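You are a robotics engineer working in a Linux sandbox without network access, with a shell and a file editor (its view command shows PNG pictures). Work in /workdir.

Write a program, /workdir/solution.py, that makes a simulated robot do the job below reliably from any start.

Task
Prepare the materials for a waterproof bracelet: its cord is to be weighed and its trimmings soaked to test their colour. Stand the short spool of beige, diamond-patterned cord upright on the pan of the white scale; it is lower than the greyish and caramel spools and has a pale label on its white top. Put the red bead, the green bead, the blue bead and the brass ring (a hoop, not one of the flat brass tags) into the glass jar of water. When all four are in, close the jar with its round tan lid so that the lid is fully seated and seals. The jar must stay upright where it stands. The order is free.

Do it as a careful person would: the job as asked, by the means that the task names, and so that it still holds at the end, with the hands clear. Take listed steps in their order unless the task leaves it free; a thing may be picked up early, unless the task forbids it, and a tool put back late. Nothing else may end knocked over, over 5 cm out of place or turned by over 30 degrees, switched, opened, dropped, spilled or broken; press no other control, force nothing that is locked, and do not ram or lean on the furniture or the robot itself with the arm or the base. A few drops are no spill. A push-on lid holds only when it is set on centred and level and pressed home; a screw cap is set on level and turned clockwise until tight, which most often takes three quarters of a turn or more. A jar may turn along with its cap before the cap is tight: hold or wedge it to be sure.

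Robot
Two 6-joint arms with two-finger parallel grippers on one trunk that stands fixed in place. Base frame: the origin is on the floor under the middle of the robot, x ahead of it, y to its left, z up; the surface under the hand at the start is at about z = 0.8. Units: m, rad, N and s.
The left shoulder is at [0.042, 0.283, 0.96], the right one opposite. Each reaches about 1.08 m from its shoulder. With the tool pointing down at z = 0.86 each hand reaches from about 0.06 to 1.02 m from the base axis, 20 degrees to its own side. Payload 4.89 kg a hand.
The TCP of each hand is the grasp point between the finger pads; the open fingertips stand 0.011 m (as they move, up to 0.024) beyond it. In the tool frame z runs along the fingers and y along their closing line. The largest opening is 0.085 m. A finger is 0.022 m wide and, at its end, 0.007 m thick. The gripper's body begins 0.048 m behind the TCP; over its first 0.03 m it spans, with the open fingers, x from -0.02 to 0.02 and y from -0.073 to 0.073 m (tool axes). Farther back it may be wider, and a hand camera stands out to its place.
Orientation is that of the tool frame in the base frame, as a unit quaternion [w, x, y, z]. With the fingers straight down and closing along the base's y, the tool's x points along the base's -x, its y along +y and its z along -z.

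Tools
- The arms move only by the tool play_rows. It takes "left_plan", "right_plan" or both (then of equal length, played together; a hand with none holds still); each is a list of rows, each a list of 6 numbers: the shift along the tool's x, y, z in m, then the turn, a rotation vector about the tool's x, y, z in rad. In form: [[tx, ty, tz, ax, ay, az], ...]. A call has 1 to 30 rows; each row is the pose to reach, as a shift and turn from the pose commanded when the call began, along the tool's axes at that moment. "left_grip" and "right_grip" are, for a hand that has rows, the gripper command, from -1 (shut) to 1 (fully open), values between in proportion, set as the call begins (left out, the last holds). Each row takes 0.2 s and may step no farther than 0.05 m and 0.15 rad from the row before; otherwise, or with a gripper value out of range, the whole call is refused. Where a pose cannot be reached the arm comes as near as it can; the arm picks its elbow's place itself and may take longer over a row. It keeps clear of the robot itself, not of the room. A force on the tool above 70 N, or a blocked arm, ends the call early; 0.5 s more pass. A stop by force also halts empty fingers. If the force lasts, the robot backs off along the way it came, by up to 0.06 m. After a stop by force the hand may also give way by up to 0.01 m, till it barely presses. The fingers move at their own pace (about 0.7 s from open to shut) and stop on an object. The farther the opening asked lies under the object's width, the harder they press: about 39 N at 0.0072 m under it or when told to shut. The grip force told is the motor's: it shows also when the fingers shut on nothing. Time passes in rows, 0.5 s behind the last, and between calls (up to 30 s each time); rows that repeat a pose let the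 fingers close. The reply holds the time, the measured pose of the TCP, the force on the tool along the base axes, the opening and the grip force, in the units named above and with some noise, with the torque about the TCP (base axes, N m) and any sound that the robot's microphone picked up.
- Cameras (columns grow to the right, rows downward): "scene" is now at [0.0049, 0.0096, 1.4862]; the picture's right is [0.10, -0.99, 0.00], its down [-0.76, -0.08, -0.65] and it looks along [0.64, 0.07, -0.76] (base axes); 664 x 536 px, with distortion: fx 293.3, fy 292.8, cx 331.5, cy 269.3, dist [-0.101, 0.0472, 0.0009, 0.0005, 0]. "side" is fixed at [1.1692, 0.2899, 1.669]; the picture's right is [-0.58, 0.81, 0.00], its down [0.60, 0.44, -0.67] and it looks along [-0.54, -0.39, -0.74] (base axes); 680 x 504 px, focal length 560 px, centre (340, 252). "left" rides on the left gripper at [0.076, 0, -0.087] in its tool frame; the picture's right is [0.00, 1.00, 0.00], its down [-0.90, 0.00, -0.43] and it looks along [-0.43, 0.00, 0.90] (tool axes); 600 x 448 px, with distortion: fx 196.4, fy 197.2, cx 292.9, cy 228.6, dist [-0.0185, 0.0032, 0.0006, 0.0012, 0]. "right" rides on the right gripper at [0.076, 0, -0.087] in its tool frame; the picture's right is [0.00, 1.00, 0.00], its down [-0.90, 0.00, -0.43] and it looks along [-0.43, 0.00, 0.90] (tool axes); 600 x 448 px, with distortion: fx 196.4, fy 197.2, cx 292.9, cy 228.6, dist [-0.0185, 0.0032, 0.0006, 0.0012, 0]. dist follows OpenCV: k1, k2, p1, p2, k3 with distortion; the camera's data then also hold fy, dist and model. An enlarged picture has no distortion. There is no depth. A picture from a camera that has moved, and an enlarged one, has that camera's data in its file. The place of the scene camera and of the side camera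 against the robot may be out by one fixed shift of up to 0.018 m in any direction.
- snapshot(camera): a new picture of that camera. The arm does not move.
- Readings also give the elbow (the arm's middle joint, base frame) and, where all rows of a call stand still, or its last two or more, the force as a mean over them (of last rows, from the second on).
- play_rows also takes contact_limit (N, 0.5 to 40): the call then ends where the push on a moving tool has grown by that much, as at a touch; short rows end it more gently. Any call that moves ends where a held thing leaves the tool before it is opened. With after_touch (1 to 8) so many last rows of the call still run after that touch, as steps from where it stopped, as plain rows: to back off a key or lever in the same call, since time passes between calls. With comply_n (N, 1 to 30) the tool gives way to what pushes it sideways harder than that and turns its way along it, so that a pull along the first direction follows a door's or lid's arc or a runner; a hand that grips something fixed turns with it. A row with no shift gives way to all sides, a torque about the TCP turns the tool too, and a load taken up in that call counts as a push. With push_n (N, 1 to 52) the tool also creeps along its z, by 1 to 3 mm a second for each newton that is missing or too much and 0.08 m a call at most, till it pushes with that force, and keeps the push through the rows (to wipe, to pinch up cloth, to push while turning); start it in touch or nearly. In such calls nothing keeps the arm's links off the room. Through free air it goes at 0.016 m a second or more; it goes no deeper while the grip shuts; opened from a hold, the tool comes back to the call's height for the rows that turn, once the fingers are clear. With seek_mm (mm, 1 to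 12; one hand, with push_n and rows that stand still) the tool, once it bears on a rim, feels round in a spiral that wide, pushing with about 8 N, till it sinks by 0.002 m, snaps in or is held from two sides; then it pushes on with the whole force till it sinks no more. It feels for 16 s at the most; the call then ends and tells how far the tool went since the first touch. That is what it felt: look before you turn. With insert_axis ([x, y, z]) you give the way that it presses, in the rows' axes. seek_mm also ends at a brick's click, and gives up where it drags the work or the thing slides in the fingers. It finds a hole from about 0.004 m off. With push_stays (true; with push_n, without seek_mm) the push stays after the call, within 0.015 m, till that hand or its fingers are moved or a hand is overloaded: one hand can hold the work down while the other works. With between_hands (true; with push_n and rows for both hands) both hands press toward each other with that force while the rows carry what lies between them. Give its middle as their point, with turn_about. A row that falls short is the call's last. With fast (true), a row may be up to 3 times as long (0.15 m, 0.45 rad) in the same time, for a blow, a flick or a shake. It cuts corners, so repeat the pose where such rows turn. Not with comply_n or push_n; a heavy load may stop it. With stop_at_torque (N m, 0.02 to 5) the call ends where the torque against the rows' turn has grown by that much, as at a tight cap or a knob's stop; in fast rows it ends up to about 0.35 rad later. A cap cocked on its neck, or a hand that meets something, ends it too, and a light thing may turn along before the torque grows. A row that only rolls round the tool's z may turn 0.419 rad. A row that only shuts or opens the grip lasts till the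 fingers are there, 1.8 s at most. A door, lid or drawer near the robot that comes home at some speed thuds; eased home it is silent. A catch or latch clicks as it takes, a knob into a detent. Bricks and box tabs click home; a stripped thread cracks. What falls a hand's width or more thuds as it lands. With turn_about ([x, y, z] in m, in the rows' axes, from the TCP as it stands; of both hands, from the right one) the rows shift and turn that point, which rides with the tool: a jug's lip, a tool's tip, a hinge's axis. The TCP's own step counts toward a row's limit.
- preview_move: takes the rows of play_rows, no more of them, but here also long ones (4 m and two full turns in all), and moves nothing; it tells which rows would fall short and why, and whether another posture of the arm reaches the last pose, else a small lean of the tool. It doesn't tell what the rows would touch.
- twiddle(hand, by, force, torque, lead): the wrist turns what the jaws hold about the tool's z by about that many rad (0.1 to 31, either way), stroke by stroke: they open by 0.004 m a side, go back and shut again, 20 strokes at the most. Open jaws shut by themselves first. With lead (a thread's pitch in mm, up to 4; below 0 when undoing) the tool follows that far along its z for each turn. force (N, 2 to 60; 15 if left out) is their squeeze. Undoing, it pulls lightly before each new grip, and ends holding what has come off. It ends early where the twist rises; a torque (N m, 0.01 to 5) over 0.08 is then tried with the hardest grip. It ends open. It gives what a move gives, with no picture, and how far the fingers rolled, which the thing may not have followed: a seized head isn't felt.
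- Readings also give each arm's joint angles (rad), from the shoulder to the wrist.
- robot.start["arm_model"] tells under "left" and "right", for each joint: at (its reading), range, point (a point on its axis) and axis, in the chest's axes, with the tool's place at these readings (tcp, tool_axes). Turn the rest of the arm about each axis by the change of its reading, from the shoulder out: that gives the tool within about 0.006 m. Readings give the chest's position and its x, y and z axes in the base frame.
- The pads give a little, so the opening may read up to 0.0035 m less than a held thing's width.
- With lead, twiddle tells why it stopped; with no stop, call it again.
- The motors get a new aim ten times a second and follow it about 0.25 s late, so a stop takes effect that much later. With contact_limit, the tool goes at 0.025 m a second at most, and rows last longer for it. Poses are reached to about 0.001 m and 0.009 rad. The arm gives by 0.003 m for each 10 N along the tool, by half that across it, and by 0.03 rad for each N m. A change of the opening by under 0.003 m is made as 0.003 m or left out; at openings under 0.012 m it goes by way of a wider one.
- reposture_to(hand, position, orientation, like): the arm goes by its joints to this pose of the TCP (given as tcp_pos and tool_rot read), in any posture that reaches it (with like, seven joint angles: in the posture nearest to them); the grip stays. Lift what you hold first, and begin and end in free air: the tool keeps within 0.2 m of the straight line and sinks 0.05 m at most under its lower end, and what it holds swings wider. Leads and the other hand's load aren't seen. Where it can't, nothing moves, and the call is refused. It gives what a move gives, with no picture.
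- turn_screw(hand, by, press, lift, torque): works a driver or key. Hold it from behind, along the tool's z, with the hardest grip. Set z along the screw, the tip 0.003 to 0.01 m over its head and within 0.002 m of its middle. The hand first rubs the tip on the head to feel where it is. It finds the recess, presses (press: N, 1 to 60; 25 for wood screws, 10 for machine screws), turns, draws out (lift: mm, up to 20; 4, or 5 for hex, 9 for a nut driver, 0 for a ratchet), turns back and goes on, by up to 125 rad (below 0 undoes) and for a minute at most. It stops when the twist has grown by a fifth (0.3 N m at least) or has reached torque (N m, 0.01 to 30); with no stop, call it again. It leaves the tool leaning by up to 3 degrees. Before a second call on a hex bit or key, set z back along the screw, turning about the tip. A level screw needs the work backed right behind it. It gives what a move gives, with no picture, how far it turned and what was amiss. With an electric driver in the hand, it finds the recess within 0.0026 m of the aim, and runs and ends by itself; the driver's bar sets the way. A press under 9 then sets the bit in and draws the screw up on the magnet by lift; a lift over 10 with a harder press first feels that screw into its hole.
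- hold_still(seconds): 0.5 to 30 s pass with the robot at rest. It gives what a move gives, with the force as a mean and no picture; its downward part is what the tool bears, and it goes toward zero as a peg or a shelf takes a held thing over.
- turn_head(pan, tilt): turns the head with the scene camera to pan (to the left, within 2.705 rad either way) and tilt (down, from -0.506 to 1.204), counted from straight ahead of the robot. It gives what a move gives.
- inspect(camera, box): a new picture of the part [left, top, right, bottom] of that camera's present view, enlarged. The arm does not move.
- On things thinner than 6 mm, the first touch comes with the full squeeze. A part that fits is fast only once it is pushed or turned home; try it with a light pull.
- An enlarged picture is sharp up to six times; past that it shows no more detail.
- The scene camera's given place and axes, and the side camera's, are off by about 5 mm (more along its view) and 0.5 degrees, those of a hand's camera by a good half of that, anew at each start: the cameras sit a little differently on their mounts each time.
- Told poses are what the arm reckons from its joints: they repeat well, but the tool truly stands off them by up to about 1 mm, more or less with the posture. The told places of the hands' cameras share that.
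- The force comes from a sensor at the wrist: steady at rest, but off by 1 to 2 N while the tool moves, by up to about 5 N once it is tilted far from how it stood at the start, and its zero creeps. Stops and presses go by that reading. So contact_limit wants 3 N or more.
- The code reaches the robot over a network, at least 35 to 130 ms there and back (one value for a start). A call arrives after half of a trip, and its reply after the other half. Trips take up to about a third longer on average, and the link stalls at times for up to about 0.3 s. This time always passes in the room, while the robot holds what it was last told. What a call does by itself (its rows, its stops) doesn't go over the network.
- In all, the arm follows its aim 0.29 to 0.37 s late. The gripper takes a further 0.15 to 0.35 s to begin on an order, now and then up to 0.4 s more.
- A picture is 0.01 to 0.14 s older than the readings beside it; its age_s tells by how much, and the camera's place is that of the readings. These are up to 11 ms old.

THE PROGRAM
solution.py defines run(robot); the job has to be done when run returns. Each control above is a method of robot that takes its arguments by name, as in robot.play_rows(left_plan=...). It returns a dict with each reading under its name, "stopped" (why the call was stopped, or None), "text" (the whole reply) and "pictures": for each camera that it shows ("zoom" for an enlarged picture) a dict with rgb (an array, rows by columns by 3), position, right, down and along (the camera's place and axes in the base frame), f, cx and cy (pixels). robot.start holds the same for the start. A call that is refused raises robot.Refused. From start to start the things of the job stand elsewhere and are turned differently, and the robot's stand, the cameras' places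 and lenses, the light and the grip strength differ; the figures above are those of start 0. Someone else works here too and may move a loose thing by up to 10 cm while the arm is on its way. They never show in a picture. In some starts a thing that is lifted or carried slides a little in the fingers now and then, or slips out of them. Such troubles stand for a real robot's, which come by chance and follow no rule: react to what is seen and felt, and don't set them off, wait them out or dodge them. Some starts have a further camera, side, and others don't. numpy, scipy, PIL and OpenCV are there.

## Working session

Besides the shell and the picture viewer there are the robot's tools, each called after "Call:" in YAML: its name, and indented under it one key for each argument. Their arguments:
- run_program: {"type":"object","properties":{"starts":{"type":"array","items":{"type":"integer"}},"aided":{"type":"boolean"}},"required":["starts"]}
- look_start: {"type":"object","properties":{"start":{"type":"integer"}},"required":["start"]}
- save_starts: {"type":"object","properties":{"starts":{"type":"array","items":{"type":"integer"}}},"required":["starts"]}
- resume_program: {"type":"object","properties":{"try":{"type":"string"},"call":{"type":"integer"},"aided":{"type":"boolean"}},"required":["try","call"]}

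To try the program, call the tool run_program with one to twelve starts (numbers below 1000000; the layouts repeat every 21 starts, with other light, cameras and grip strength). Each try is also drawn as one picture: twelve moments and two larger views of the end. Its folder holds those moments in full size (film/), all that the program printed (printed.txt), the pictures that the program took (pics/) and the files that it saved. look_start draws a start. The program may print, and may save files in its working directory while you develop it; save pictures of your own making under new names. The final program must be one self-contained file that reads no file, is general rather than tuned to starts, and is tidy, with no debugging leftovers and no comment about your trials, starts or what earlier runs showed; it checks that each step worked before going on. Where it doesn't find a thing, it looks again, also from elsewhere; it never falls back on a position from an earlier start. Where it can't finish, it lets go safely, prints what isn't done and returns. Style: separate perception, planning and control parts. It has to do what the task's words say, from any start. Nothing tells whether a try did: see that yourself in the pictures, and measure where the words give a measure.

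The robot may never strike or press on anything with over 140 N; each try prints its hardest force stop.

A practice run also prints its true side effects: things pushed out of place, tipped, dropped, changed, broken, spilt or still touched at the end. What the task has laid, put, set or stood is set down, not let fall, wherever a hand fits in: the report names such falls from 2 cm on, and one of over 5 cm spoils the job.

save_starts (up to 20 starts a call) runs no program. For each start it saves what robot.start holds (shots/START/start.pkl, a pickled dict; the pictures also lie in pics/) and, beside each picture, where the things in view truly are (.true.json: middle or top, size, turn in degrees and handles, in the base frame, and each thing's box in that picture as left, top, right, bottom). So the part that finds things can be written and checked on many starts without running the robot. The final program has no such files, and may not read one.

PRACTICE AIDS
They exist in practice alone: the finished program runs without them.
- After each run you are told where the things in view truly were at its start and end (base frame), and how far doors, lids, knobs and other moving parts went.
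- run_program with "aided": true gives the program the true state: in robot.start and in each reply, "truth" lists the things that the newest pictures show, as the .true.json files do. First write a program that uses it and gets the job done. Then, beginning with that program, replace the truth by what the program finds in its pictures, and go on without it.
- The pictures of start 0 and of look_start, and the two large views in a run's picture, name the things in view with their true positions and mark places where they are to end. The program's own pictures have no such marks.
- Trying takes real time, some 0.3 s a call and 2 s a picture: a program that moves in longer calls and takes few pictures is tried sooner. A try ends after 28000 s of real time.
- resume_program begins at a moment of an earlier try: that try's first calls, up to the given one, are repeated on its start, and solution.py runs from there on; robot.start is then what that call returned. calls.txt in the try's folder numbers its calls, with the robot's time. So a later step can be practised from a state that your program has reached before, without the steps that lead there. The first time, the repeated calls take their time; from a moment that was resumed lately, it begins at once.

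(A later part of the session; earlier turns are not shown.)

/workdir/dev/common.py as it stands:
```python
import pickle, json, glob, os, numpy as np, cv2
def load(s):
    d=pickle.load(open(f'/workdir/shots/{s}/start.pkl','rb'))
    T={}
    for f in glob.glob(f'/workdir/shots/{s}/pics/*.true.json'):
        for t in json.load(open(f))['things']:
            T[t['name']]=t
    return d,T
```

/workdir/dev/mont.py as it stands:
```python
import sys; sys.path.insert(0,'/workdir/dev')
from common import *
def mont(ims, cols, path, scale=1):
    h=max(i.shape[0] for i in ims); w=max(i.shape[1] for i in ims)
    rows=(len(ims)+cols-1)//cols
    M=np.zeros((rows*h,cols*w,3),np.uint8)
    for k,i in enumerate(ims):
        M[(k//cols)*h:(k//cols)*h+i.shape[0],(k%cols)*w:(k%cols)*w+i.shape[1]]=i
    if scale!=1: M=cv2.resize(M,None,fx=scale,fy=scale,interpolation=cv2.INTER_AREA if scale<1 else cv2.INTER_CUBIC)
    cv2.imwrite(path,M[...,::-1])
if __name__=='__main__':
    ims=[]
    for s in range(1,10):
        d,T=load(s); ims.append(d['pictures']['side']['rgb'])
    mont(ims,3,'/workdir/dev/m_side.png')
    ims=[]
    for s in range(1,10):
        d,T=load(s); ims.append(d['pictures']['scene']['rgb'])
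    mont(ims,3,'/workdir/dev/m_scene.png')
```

View /workdir/dev/m_side.png

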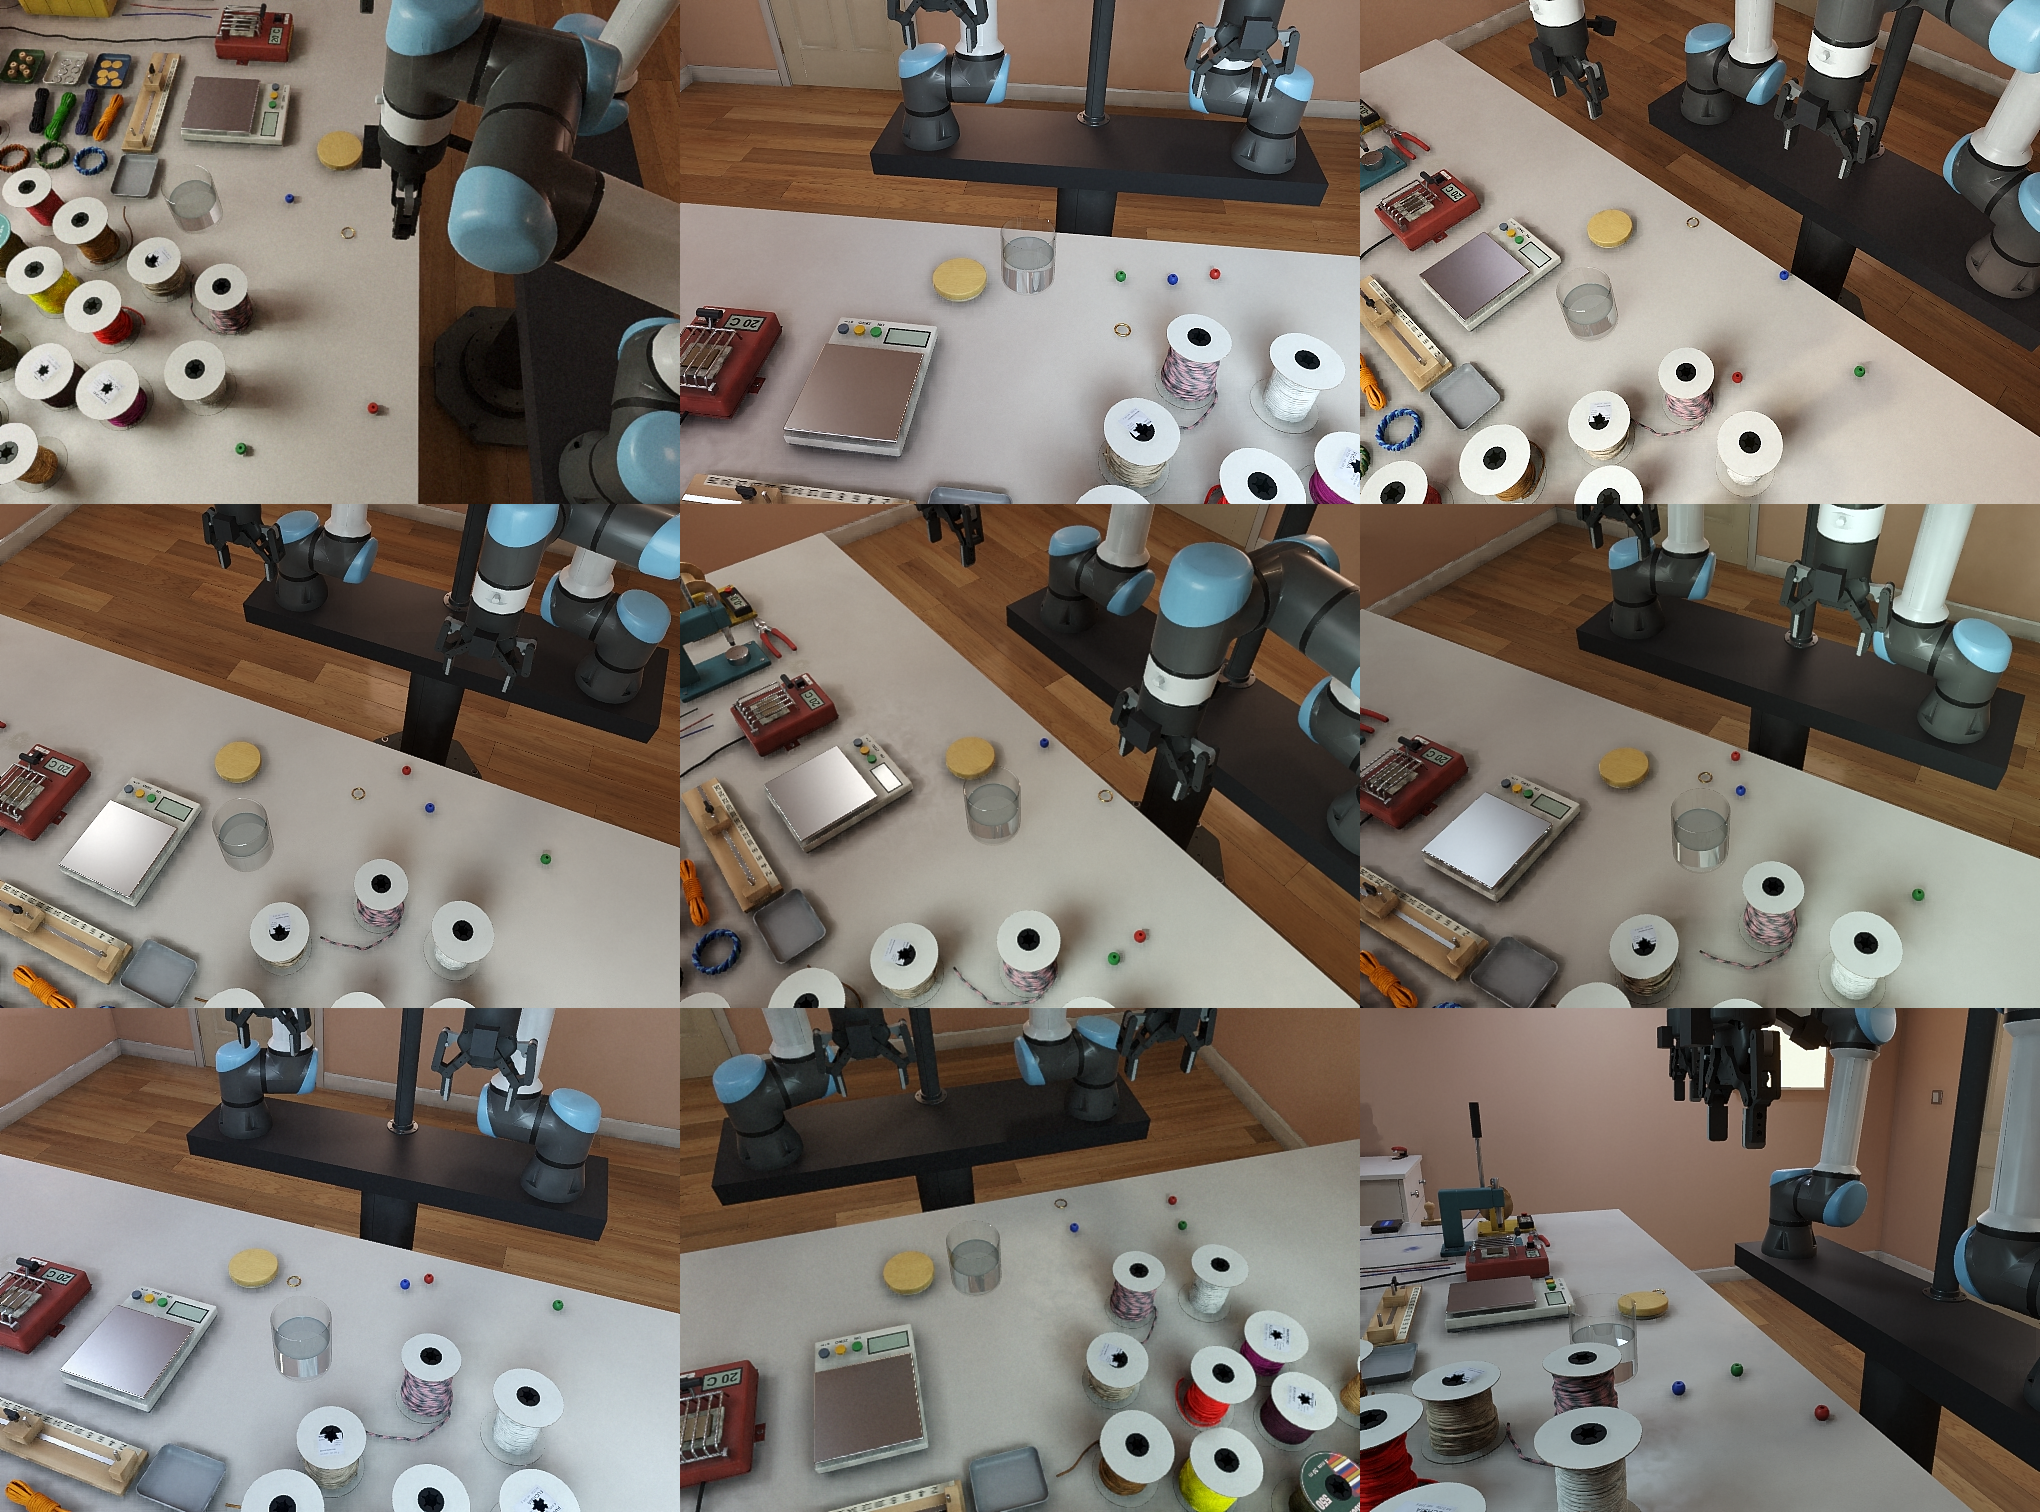

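View /workdir/dev/m_scene.png

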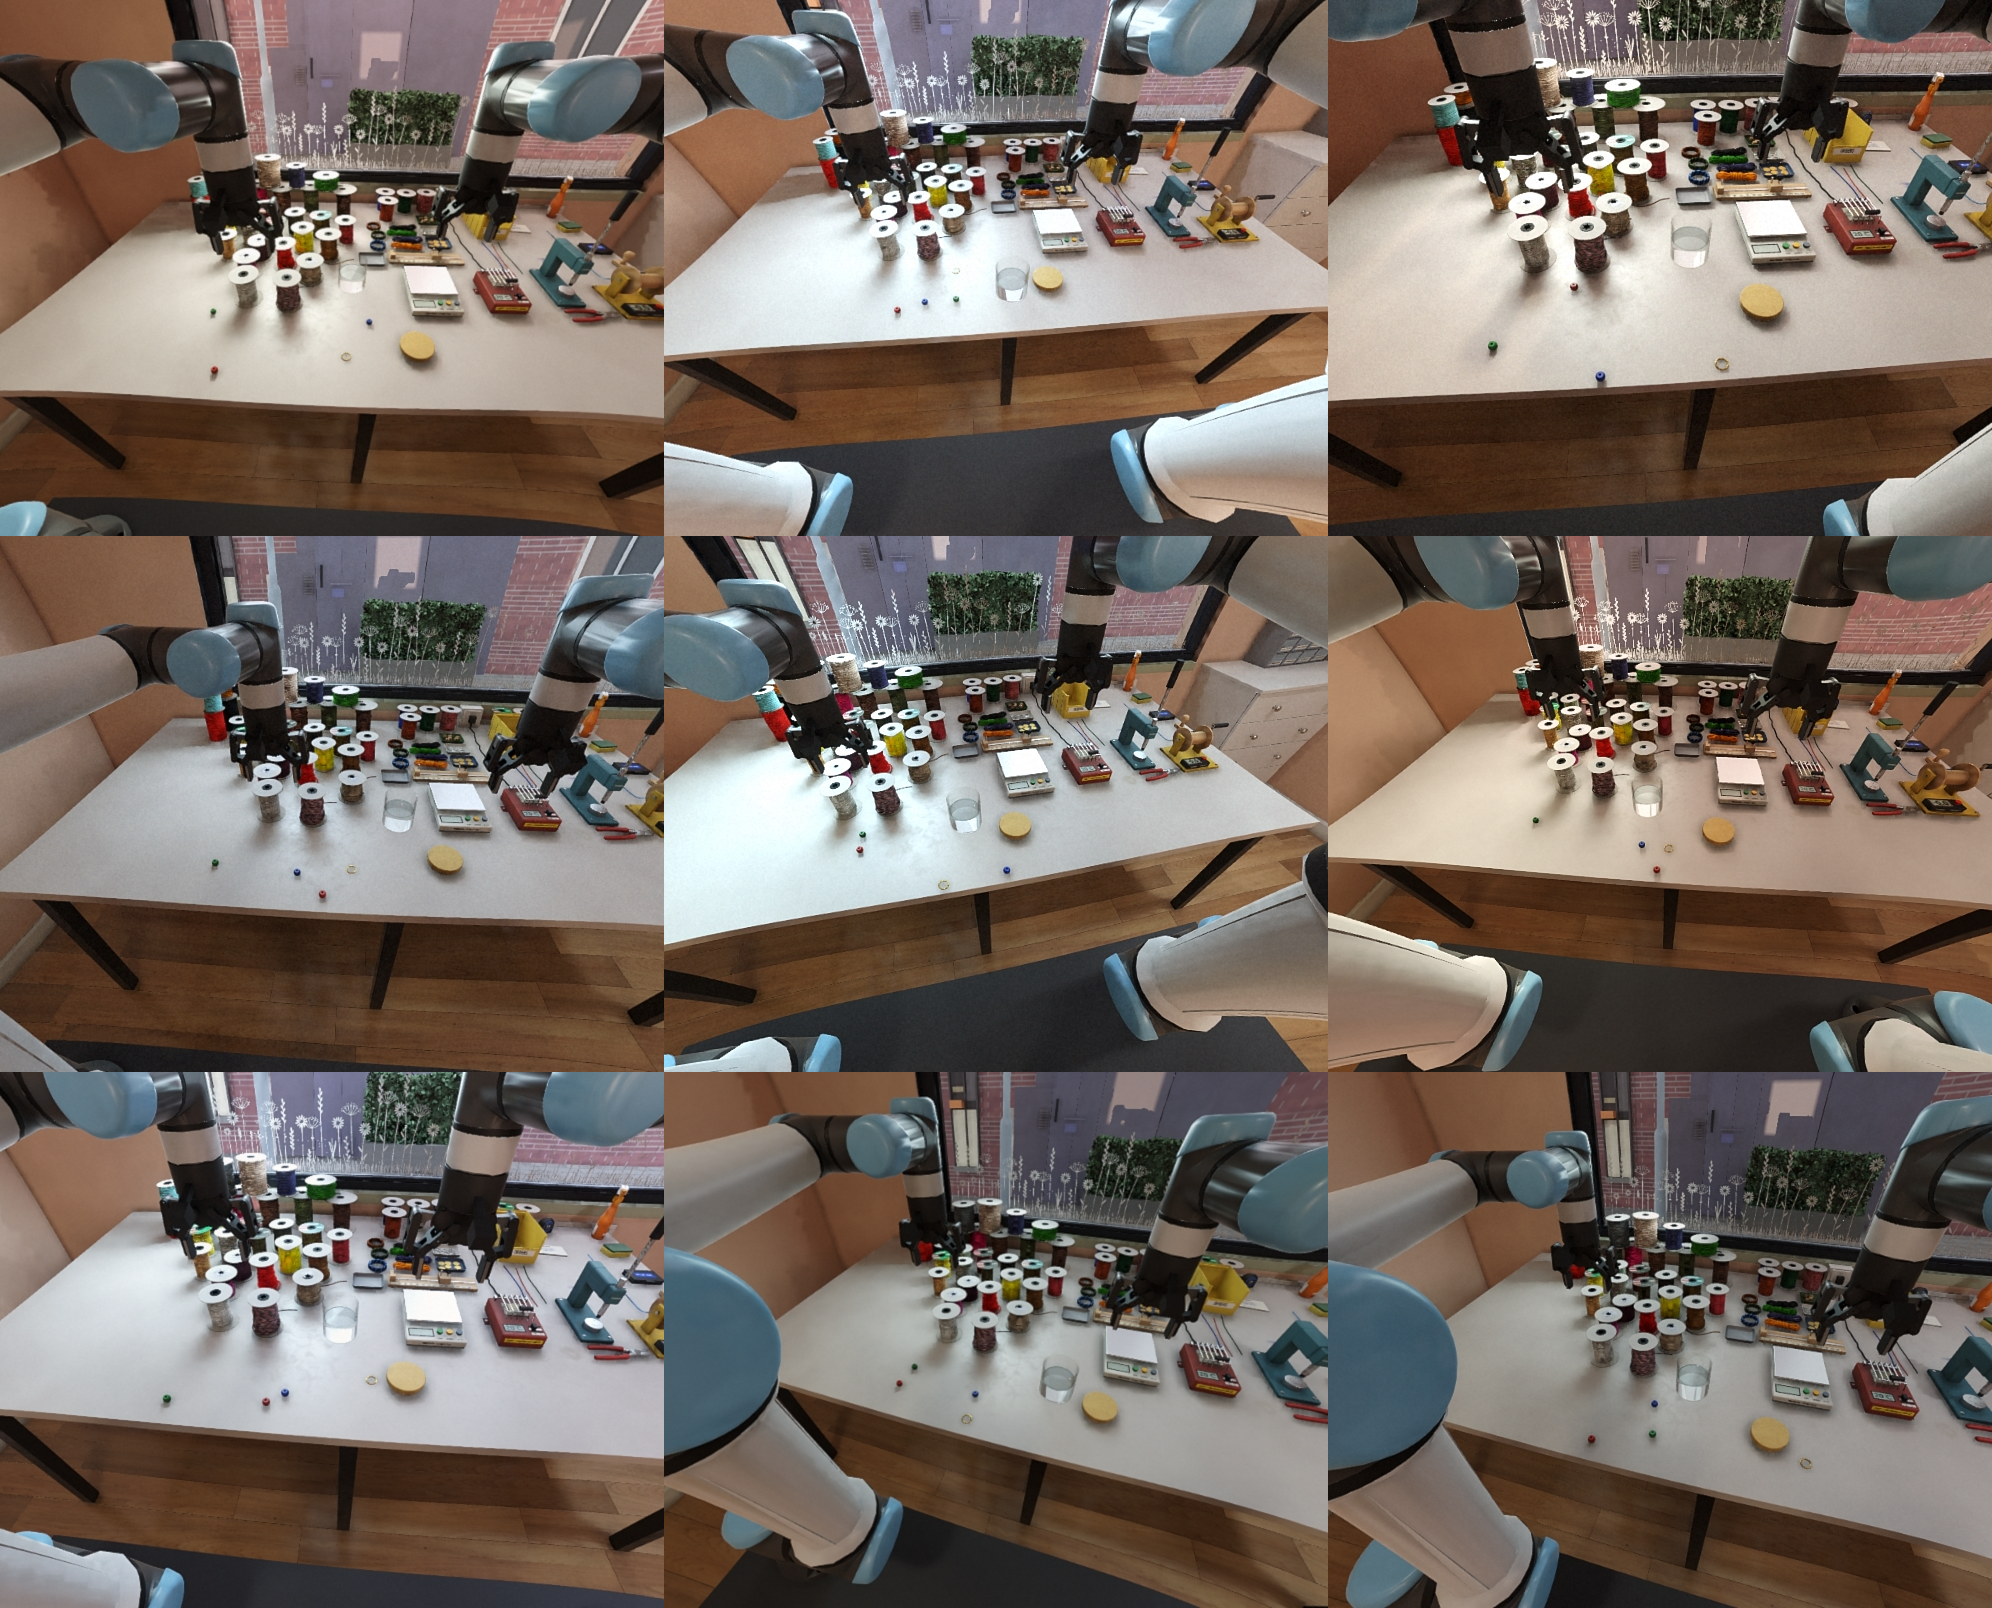

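```bash
cd /workdir; cat > dev/lib0.py <<'E'
import numpy as np, cv2, pickle, time
from scipy.spatial.transform import Rotation as Rot

def quat_R(q):
    return Rot.from_quat([q[1],q[2],q[3],q[0]]).as_matrix()
def R_quat(R):
    q=Rot.from_matrix(R).as_quat(); return [float(q[3]),float(q[0]),float(q[1]),float(q[2])]
DOWN=np.diag([-1.,1.,-1.])
def Rz(a): return Rot.from_rotvec([0,0,a]).as_matrix()
def Ry(a): return Rot.from_rotvec([0,a,0]).as_matrix()
def Rx(a): return Rot.from_rotvec([a,0,0]).as_matrix()

class Bot:
    def __init__(s,robot):
        s.r=robot; s.last=robot.start; s.cmd={}
        for h in('left','right'): s.sync(h)
        s.n=0
    def pose(s,h):
        return np.array(s.last[h+'_tcp_pos']), quat_R(s.last[h+'_tool_rot'])
    def sync(s,h): s.cmd[h]=s.pose(h)
    def rows(s,h,p,R,n=None,step=0.045,astep=0.13):
        p0,R0=s.cmd[h]
        d=R0.T@(np.array(p)-p0); rv=Rot.from_matrix(R0.T@R).as_rotvec()
        if n is None: n=max(1,int(np.ceil(max(np.linalg.norm(d)/step,np.linalg.norm(rv)/astep))))
        return [list(map(float,np.r_[d,rv]*(k+1)/n)) for k in range(n)]
    def move(s,h,p,R=None,grip=None,step=0.045,astep=0.13,hold=0,**kw):
        if R is None: R=s.cmd[h][1]
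        while True:
            rows=s.rows(h,p,R,step=step,astep=astep)
            part=rows[:30-hold]
            done=len(part)==len(rows)
            if done: part=part+[part[-1]]*hold
            a={h+'_plan':part}
            if grip is not None: a[h+'_grip']=grip
            s.last=s.r.play_rows(**a,**kw)
            p0,R0=s.cmd[h]
            s.cmd[h]=(p0+R0@np.array(part[-1][:3]),R0@Rot.from_rotvec(part[-1][3:]).as_matrix())
            if s.last['stopped']:
                print('STOP',s.last['stopped']); s.sync(h); break
            if done: break
        return s.last
    def truth(s,name):
        for src in (s.last,s.r.start):
            t=src.get('truth')
            if t is None: continue
            for th in (t if isinstance(t,list) else t.get('things',[])):
                if th['name']==name: return th
def project(pic,P):
    d=np.array(P)-pic['position']
    x=d@pic['right']/(d@pic['along']); y=d@pic['down']/(d@pic['along'])
    k=pic.get('dist')
    if k is not None:
        r2=x*x+y*y; g=1+k[0]*r2+k[1]*r2*r2+k[4]*r2**3
        x,y=x*g+2*k[2]*x*y+k[3]*(r2+2*x*x), y*g+k[2]*(r2+2*y*y)+2*k[3]*x*y
    return pic['cx']+pic['f']*x, pic['cy']+pic.get('fy',pic['f'])*y
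def zoom(bot,cam,pic,P,half):
    u,v=project(pic,P); H,W=pic['rgb'].shape[:2]
    r=half*pic['f']/np.linalg.norm(np.array(P)-pic['position'])
    box=[int(max(0,u-r)),int(max(0,v-r)),int(min(W,u+r)),int(min(H,v+r))]
    o=bot.r.inspect(camera=cam,box=box)
    return o
E
cat dev/lib0.py > solution.py; cat >> solution.py <<'E'
def run(robot):
    b=Bot(robot)
    print(type(robot.start['truth']), str(robot.start['truth'])[:500])
    lid=np.array([0.55,-0.13,0.813]); jar=np.array([0.672,0.098,0.857]); sp=np.array([0.871,0.209,0.843])
    side=robot.start['pictures']['side']
    for P in (lid,jar,sp):
        o=zoom(b,'side',side,P,0.08)
    print(o['text']); print({k:(v if k!='rgb' else v.shape) for k,v in o['pictures']['zoom'].items()})
    # right hand: level look at the lid from behind
    R=Ry(-1.2)@DOWN
    o=b.move('right',[0.40,-0.13,1.0],DOWN)
    print(o['text'], o['pictures'].keys())
    o=robot.snapshot(camera='right'); print(o['text'])
    o=zoom(b,'right',o['pictures']['right'],lid,0.08)
    # camera under the hand
    o=b.move('right',[0.40,-0.13,0.93],R)
    print(o['text'])
    o=robot.snapshot(camera='right'); pic=o['pictures']['right']
    o=zoom(b,'right',pic,lid,0.08)
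    o=zoom(b,'right',pic,jar,0.08)
    o=b.move('left',[0.87,0.209,1.05],DOWN)
    print(o['text'])
    o=robot.snapshot(camera='left'); pic=o['pictures']['left']
    o=b.move('left',[0.97,0.209,1.0],DOWN)
    print(o['text'])
    o=robot.snapshot(camera='left'); pic=o['pictures']['left']
    o=zoom(b,'left',pic,sp+[0,0,0.044],0.06)
    o=zoom(b,'left',pic,jar,0.09)
E
```

```text
(no output)
```

Call:
run_program:
  starts: [9]
  aided: true

```text
start 9: the program ran to its end; ended at 9 s after 16 calls; force stops 0; side effects: none; picture: runs/003_start9/film.png
truly, at the start (base frame, m): beige diamond cord spool middle [0.871, 0.209, 0.843], turned -81.0 degrees; scale pan top [0.829, -0.225, 0.844], turned -90.0 degrees; red bead middle [0.425, 0.321, 0.808], turned 91.0 degrees; glass storage jar middle [0.672, 0.098, 0.857], turned -92.0 degrees; green bead middle [0.482, 0.171, 0.808], turned -179.0 degrees; blue bead middle [0.584, 0.193, 0.808], turned 128.0 degrees; brass lead ring middle [0.491, -0.222, 0.802], turned -16.0 degrees; pink camouflage cord spool middle [0.728, 0.268, 0.859], turned -63.0 degrees; white cord spool middle [0.747, 0.416, 0.856], turned -90.0 degrees; lid middle [0.55, -0.13, 0.813], turned -90.0 degrees; pink camouflage cord end middle [0.784, 0.272, 0.804]
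truly, at the end (base frame, m): beige diamond cord spool middle [0.871, 0.209, 0.843], turned -81.0 degrees; scale pan top [0.829, -0.225, 0.844], turned -90.0 degrees; red bead middle [0.425, 0.321, 0.808], turned 91.0 degrees; glass storage jar middle [0.672, 0.098, 0.857], turned -92.0 degrees; green bead middle [0.482, 0.171, 0.808], turned -179.0 degrees; blue bead middle [0.584, 0.193, 0.808], turned 128.0 degrees; brass lead ring middle [0.491, -0.222, 0.802], turned -16.0 degrees; lid middle [0.55, -0.13, 0.813], turned -90.0 degrees; neon red cord spool middle [0.945, 0.318, 0.856], turned -69.0 degrees; caramel cord spool middle [1.017, 0.148, 0.857], turned -90.0 degrees; neon red cord end middle [0.944, 0.291, 0.805]; neon yellow cord spool middle [1.067, 0.258, 0.857], turned -79.0 degrees; pink camouflage cord spool middle [0.728, 0.268, 0.859], turned -63.0 degrees; caramel cord end middle [0.983, 0.129, 0.804]; pink camouflage cord end middle [0.784, 0.272, 0.804]; burgundy cord spool middle [1.005, 0.429, 0.844], turned -61.0 degrees
truly, parts that move: scale's ON key slides from 0 (shut) to 4 (open) mm: -0 at the start, -0 to -0 on the way, -0 at the end; scale's ZERO key slides from 0 (shut) to 4 (open) mm: -0 at the start, -0 to -0 on the way, -0 at the end; scale's gram and metre key slides from 0 (shut) to 4 (open) mm: -0 at the start, -0 to -0 on the way, -0 at the end; scale pan slides from -2 (shut) to 8 (open) mm: -0 at the start, -0 to -0 on the way, -0 at the end
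eft_force: [0.0, 0.4, 0.4]
left_moment: [-0.06, 0.01, -0.01]
left_grip_width: 0.0851
left_gripper_force: 0.1
left_joint angles: [-0.11, 0.021, 0.0, 1.461, 1.482, 1.571, -0.108]
left_elbow: [0.07, 0.4139, 1.3852]
right_tcp_pos: [0.3999, -0.1301, 0.9305]
right_tool_rot: [0.563, 0.001, 0.827, 0.0]
right_force: [1.2, -1.1, -1.9]
right_moment: [0.01, -0.3, 0.03]
right_grip_width: 0.0851
right_gripper_force: 0.1
right_joint angles: [0.75, 0.548, 0.0, 2.562, 4.185, 2.26, 0.332]
right_elbow: [0.2169, -0.264, 1.3231]
right joints allow a turn about the tool's z of: [2.618, -3.316]
chest position: [0.0001, 0.0001, 0.96]
chest axes: [[1.0, 0.0, 0.0], [0.0, 1.0, -0.0001], [0.0, 0.0001, 1.0]]
head pan, tilt: [0.255, 0.658]
time: 7.7
left_tcp_pos: [0.8699, 0.2086, 1.0492]
left_tool_rot: [-0.002, 0.0, 1.0, 0.001]
left_force: [0.5, 0.3, 0.1]
left_moment: [-0.06, 0.06, 0.0]
left_grip_width: 0.0851
left_gripper_force: 0.1
left_joint angles: [0.094, 0.939, 0.0, 0.424, 1.361, 1.571, 0.094]
left_elbow: [0.4011, 0.3812, 1.2111]
right_tcp_pos: [0.4002, -0.1303, 0.93]
right_tool_rot: [0.564, 0.002, 0.826, -0.001]
right_force: [0.7, -1.1, -2.6]
right_moment: [0.0, -0.4, 0.02]
right_grip_width: 0.0851
right_gripper_force: 0.1
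right_joint angles: [0.752, 0.552, 0.0, 2.559, 4.191, 2.264, 0.33]
right_elbow: [0.218, -0.263, 1.322]
left joints allow a turn about the tool's z of: [3.142, -2.967]
chest position: [0.0003, -0.0001, 0.96]
chest axes: [[1.0, -0.0001, -0.0002], [0.0001, 1.0, 0.0001], [0.0002, -0.0001, 1.0]]
head pan, tilt: [0.255, 0.658]
time: 8.8
left_tcp_pos: [0.8978, 0.2096, 1.0349]
left_tool_rot: [0.001, 0.0, 1.0, -0.001]
left_force: [-0.1, -0.2, 0.0]
left_moment: [0.0, -0.01, 0.01]
left_grip_width: 0.0851
left_gripper_force: 0.0
left_joint angles: [0.091, 1.148, 0.0, 0.051, 1.201, 1.571, 0.091]
left_elbow: [0.4449, 0.3779, 1.1341]
left hand out of reach, approached as far as the arm can: row 1 (row 1: joint 3 at its end (1 is at the shoulder); short by 0.005 m and 0.0 rad)
right_tcp_pos: [0.3999, -0.1298, 0.9301]
right_tool_rot: [0.564, 0.002, 0.826, -0.001]
right_force: [1.2, -1.3, -2.2]
right_moment: [0.01, -0.3, 0.05]
right_grip_width: 0.0851
right_gripper_force: 0.1
right_joint angles: [0.754, 0.552, 0.0, 2.559, 4.191, 2.264, 0.33]
right_elbow: [0.218, -0.262, 1.3219]
left joints allow a turn about the tool's z of: [3.142, -2.967]
chest position: [0.0002, -0.0, 0.96]
chest axes: [[1.0, 0.0, -0.0002], [0.0, 1.0, 0.0], [0.0002, 0.0, 1.0]]
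head pan, tilt: [0.255, 0.658]
```

```bash
cd /workdir; ls -R runs/003_start9; cat runs/003_start9/calls.txt; head -c 4500 runs/003_start9/printed.txt
```

```text
runs/003_start9:
calls.txt
film
film.png
pics
printed.txt
solution.py

runs/003_start9/film:
00_0s.png
01_0s.png
02_0s.png
03_5s.png
04_5s.png
05_5s.png
06_5s.png
07_5s.png
08_5s.png
09_9s.png
10_9s.png
11_9s.png

runs/003_start9/pics:
000_left.json
000_left.png
000_right.json
000_right.png
000_scene.json
000_scene.png
000_side.json
000_side.png
001_zoom.json
001_zoom.png
002_zoom.json
002_zoom.png
003_zoom.json
003_zoom.png
005_right.json
005_right.png
006_zoom.json
006_zoom.png
009_right.json
009_right.png
010_zoom.json
010_zoom.png
011_zoom.json
011_zoom.png
013_left.json
013_left.png
015_left.json
015_left.png
016_zoom.json
016_zoom.png
017_zoom.json
017_zoom.png
1 0.1 s inspect
2 0.2 s inspect
3 0.3 s inspect
4 2.1 s play_rows
5 2.1 s snapshot
6 2.2 s inspect
7 5.0 s play_rows
8 5.1 s snapshot
9 5.2 s inspect
10 5.3 s inspect
11 7.7 s play_rows
12 7.8 s snapshot
13 8.8 s play_rows
14 8.8 s snapshot
15 8.9 s inspect
16 9.0 s inspect
<class 'list'> [{'name': 'beige diamond cord spool', 'centre': [0.871, 0.209, 0.843], 'size': [0.099, 0.099, 0.087], 'yaw': -81.0, 'tilt': 0, 'foot_top_z': [0.8, 0.887]}, {'name': 'scale pan', 'top': [0.829, -0.225, 0.844], 'size': [0.156, 0.148], 'yaw': -90.0}, {'name': 'red bead', 'centre': [0.425, 0.321, 0.808], 'size': [0.02, 0.02, 0.016], 'yaw': 91.0, 'tilt': 0, 'foot_top_z': [0.8, 0.816]}, {'name': 'glass storage jar', 'centre': [0.672, 0.098, 0.857], 'size': [0.1, 0.1, 0.114], 'yaw': -92.0, 'tilt': 0, '
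4.38 times; it has an f, cx and cy of its own
{'position': array([0.818 , 0.8836, 1.2309]), 'right': array([-0.9368,  0.35  ,  0.    ]), 'down': array([ 0.0996,  0.2665, -0.9587]), 'along': array([-0.3355, -0.8981, -0.2845]), 'f': 2457.5, 'cx': 1345.8, 'cy': -438.3, 'age_s': 0.033, 'rgb': (504, 680, 3)}
time: 2.1
left_tcp_pos: [0.571, 0.3413, 1.1775]
left_tool_rot: [0.0, 0.0, 1.0, 0.0]
left_force: [0.1, 0.1, 0.4]
left_moment: [0.0, 0.02, 0.0]
left_grip_width: 0.0851
left_gripper_force: 0.1
left_joint angles: [-0.11, 0.021, 0.0, 1.461, 1.482, 1.571, -0.108]
left_elbow: [0.07, 0.4139, 1.3852]
right_tcp_pos: [0.3994, -0.1301, 1.0002]
right_tool_rot: [0.0, 0.0, 1.0, -0.001]
right_force: [0.9, 1.1, 0.0]
right_moment: [-0.14, 0.11, -0.01]
right_grip_width: 0.0851
right_gripper_force: 0.1
right_joint angles: [0.403, -0.094, 0.0, 2.032, 1.939, 1.573, 0.403]
right_elbow: [0.0199, -0.4291, 1.383]
right joints allow a turn about the tool's z of: [2.618, -3.316]
chest position: [0.0001, -0.0, 0.96]
chest axes: [[1.0, 0.0, 0.0], [0.0, 1.0, 0.0], [0.0, 0.0, 1.0]]
head pan, tilt: [0.255, 0.658] dict_keys([])
taken
time: 5.0
left_tcp_pos: [0.5711, 0.3414, 1.1774]
left_tool_rot: [0.0, 0.0, 1.0, 0.0]
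left_force: [0.0, 0.4, 0.4]
left_moment: [-0.06, 0.01, -0.01]
left_grip_width: 0.0851
left_gripper_force: 0.1
left_joint angles: [-0.11, 0.021, 0.0, 1.461, 1.482, 1.571, -0.108]
left_elbow: [0.07, 0.4139, 1.3852]
right_tcp_pos: [0.3999, -0.1301, 0.9305]
right_tool_rot: [0.563, 0.001, 0.827, 0.0]
right_force: [1.2, -1.1, -1.9]
right_moment: [0.01, -0.3, 0.03]
right_grip_width: 0.0851
right_gripper_force: 0.1
right_joint angles: [0.75, 0.548, 0.0, 2.562, 4.185, 2.26, 0.332]
right_elbow: [0.2169, -0.264, 1.3231]
right joints allow a turn about the tool's z of: [2.618, -3.316]
chest position: [0.0001, 0.0001, 0.96]
chest axes: [[1.0, 0.0, 0.0], [0.0, 1.0, -0.0001], [0.0, 0.0001, 1.0]]
head pan, tilt: [0.255, 0.658]
time: 7.7
left_tcp_pos: [0.8699, 0.2086, 1.0492]
left_tool_rot: [-0.002, 0.0, 1.0, 0.001]
left_force: [0.5, 0.3, 0.1]
left_moment: [-0.06, 0.06, 0.0]
left_grip_width: 0.0851
left_gripper_force: 0.1
left_joint angles: [0.094, 0.939, 0.0, 0.424, 1.361, 1.571, 0.094]
left_elbow: [0.4011, 0.3812, 1.2111]
right_tcp_pos: [0.4002, -0.1303, 0.93]
right_tool_rot: [0.564, 0.002, 0.826, -0.001]
right_force: [0.7, -1.1, -2.6]
right_moment: [0.0, -0.4, 0.02]
right_grip_width: 0.0851
right_gripper_force: 0.1
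right_joint angles: [0.752, 0.552, 0.0, 2.559, 4.191, 2.264, 0.33]
right_elbow: [0.218, -0.263, 1.322]
left joints allow a turn about the tool's z of: [3.142, -2.967]
chest position: [0.0003, -0.0001, 0.96]
chest axes: [[1.0, -0.0001, -0.0002], [0.0001, 1.0, 0.0001], [0.0002, -0.0001, 1.0]]
head pan, tilt: [0.255, 0.658]
time: 8.8
left_tcp_pos: [0.8978, 0.2096, 1.0349]
left_tool_rot: [0.001, 0.0, 1.0, -0.001]
left_force: [-0.1, -0.2, 0.0]
left_moment: [0.0, -0.01, 0.01]
left_grip_width: 0.0851
left_gripper_force: 0.0
left_joint angles: [0.091, 1.148, 0.0, 0.051, 1.201, 1.571, 0.091]
left_elbow: [0.4449, 0.3779, 1.1341]
left hand out of reach, approached as far as the arm can: row 1 (row 1: joint 3 at its end (1 is at the shoulder); short by 0.005 m and 0.0 rad)
right_tcp_pos: [0.3999, -0.1298, 0.9301]
right_tool_rot: [0.564, 0.002, 0.826, -0.001]
right_force: [1.2, -1.3, -2.2]
right_moment: [0.01, -0.3, 0.05]
right_grip_width: 0.0851
right_gripper_force: 0.1
right_joint angles: [0.754, 0.552, 0.0, 2.559, 4.191, 2.264, 0.33]
right_elbow: [0.218, -0.262, 1.3219]
left joints allow a turn about the tool's z of: [3.142, -2.967]
chest position: [0.0002, -0.0, 0.96]
chest axes: [[1.0, 0.0, -0.0002], [0.0, 1.0, 0.0], [0.0002, 0.0, 1.0]]
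head pan, tilt: [0.255, 0.658]
```

```bash
cd /workdir; cat > dev/mm.py <<'E'
import sys; sys.path.insert(0,'/workdir/dev')
from mont import *
out=sys.argv[1]; cols=int(sys.argv[2]); sc=float(sys.argv[3])
mont([cv2.imread(f)[...,::-1] for f in sys.argv[4:]],cols,out,sc)
E
cd runs/003_start9/pics; python3 /workdir/dev/mm.py /workdir/dev/a.png 3 1 001_zoom.png 002_zoom.png 003_zoom.png 006_zoom.png 009_right.png 010_zoom.png 011_zoom.png 016_zoom.png 017_zoom.png
```

```text
(no output)
```

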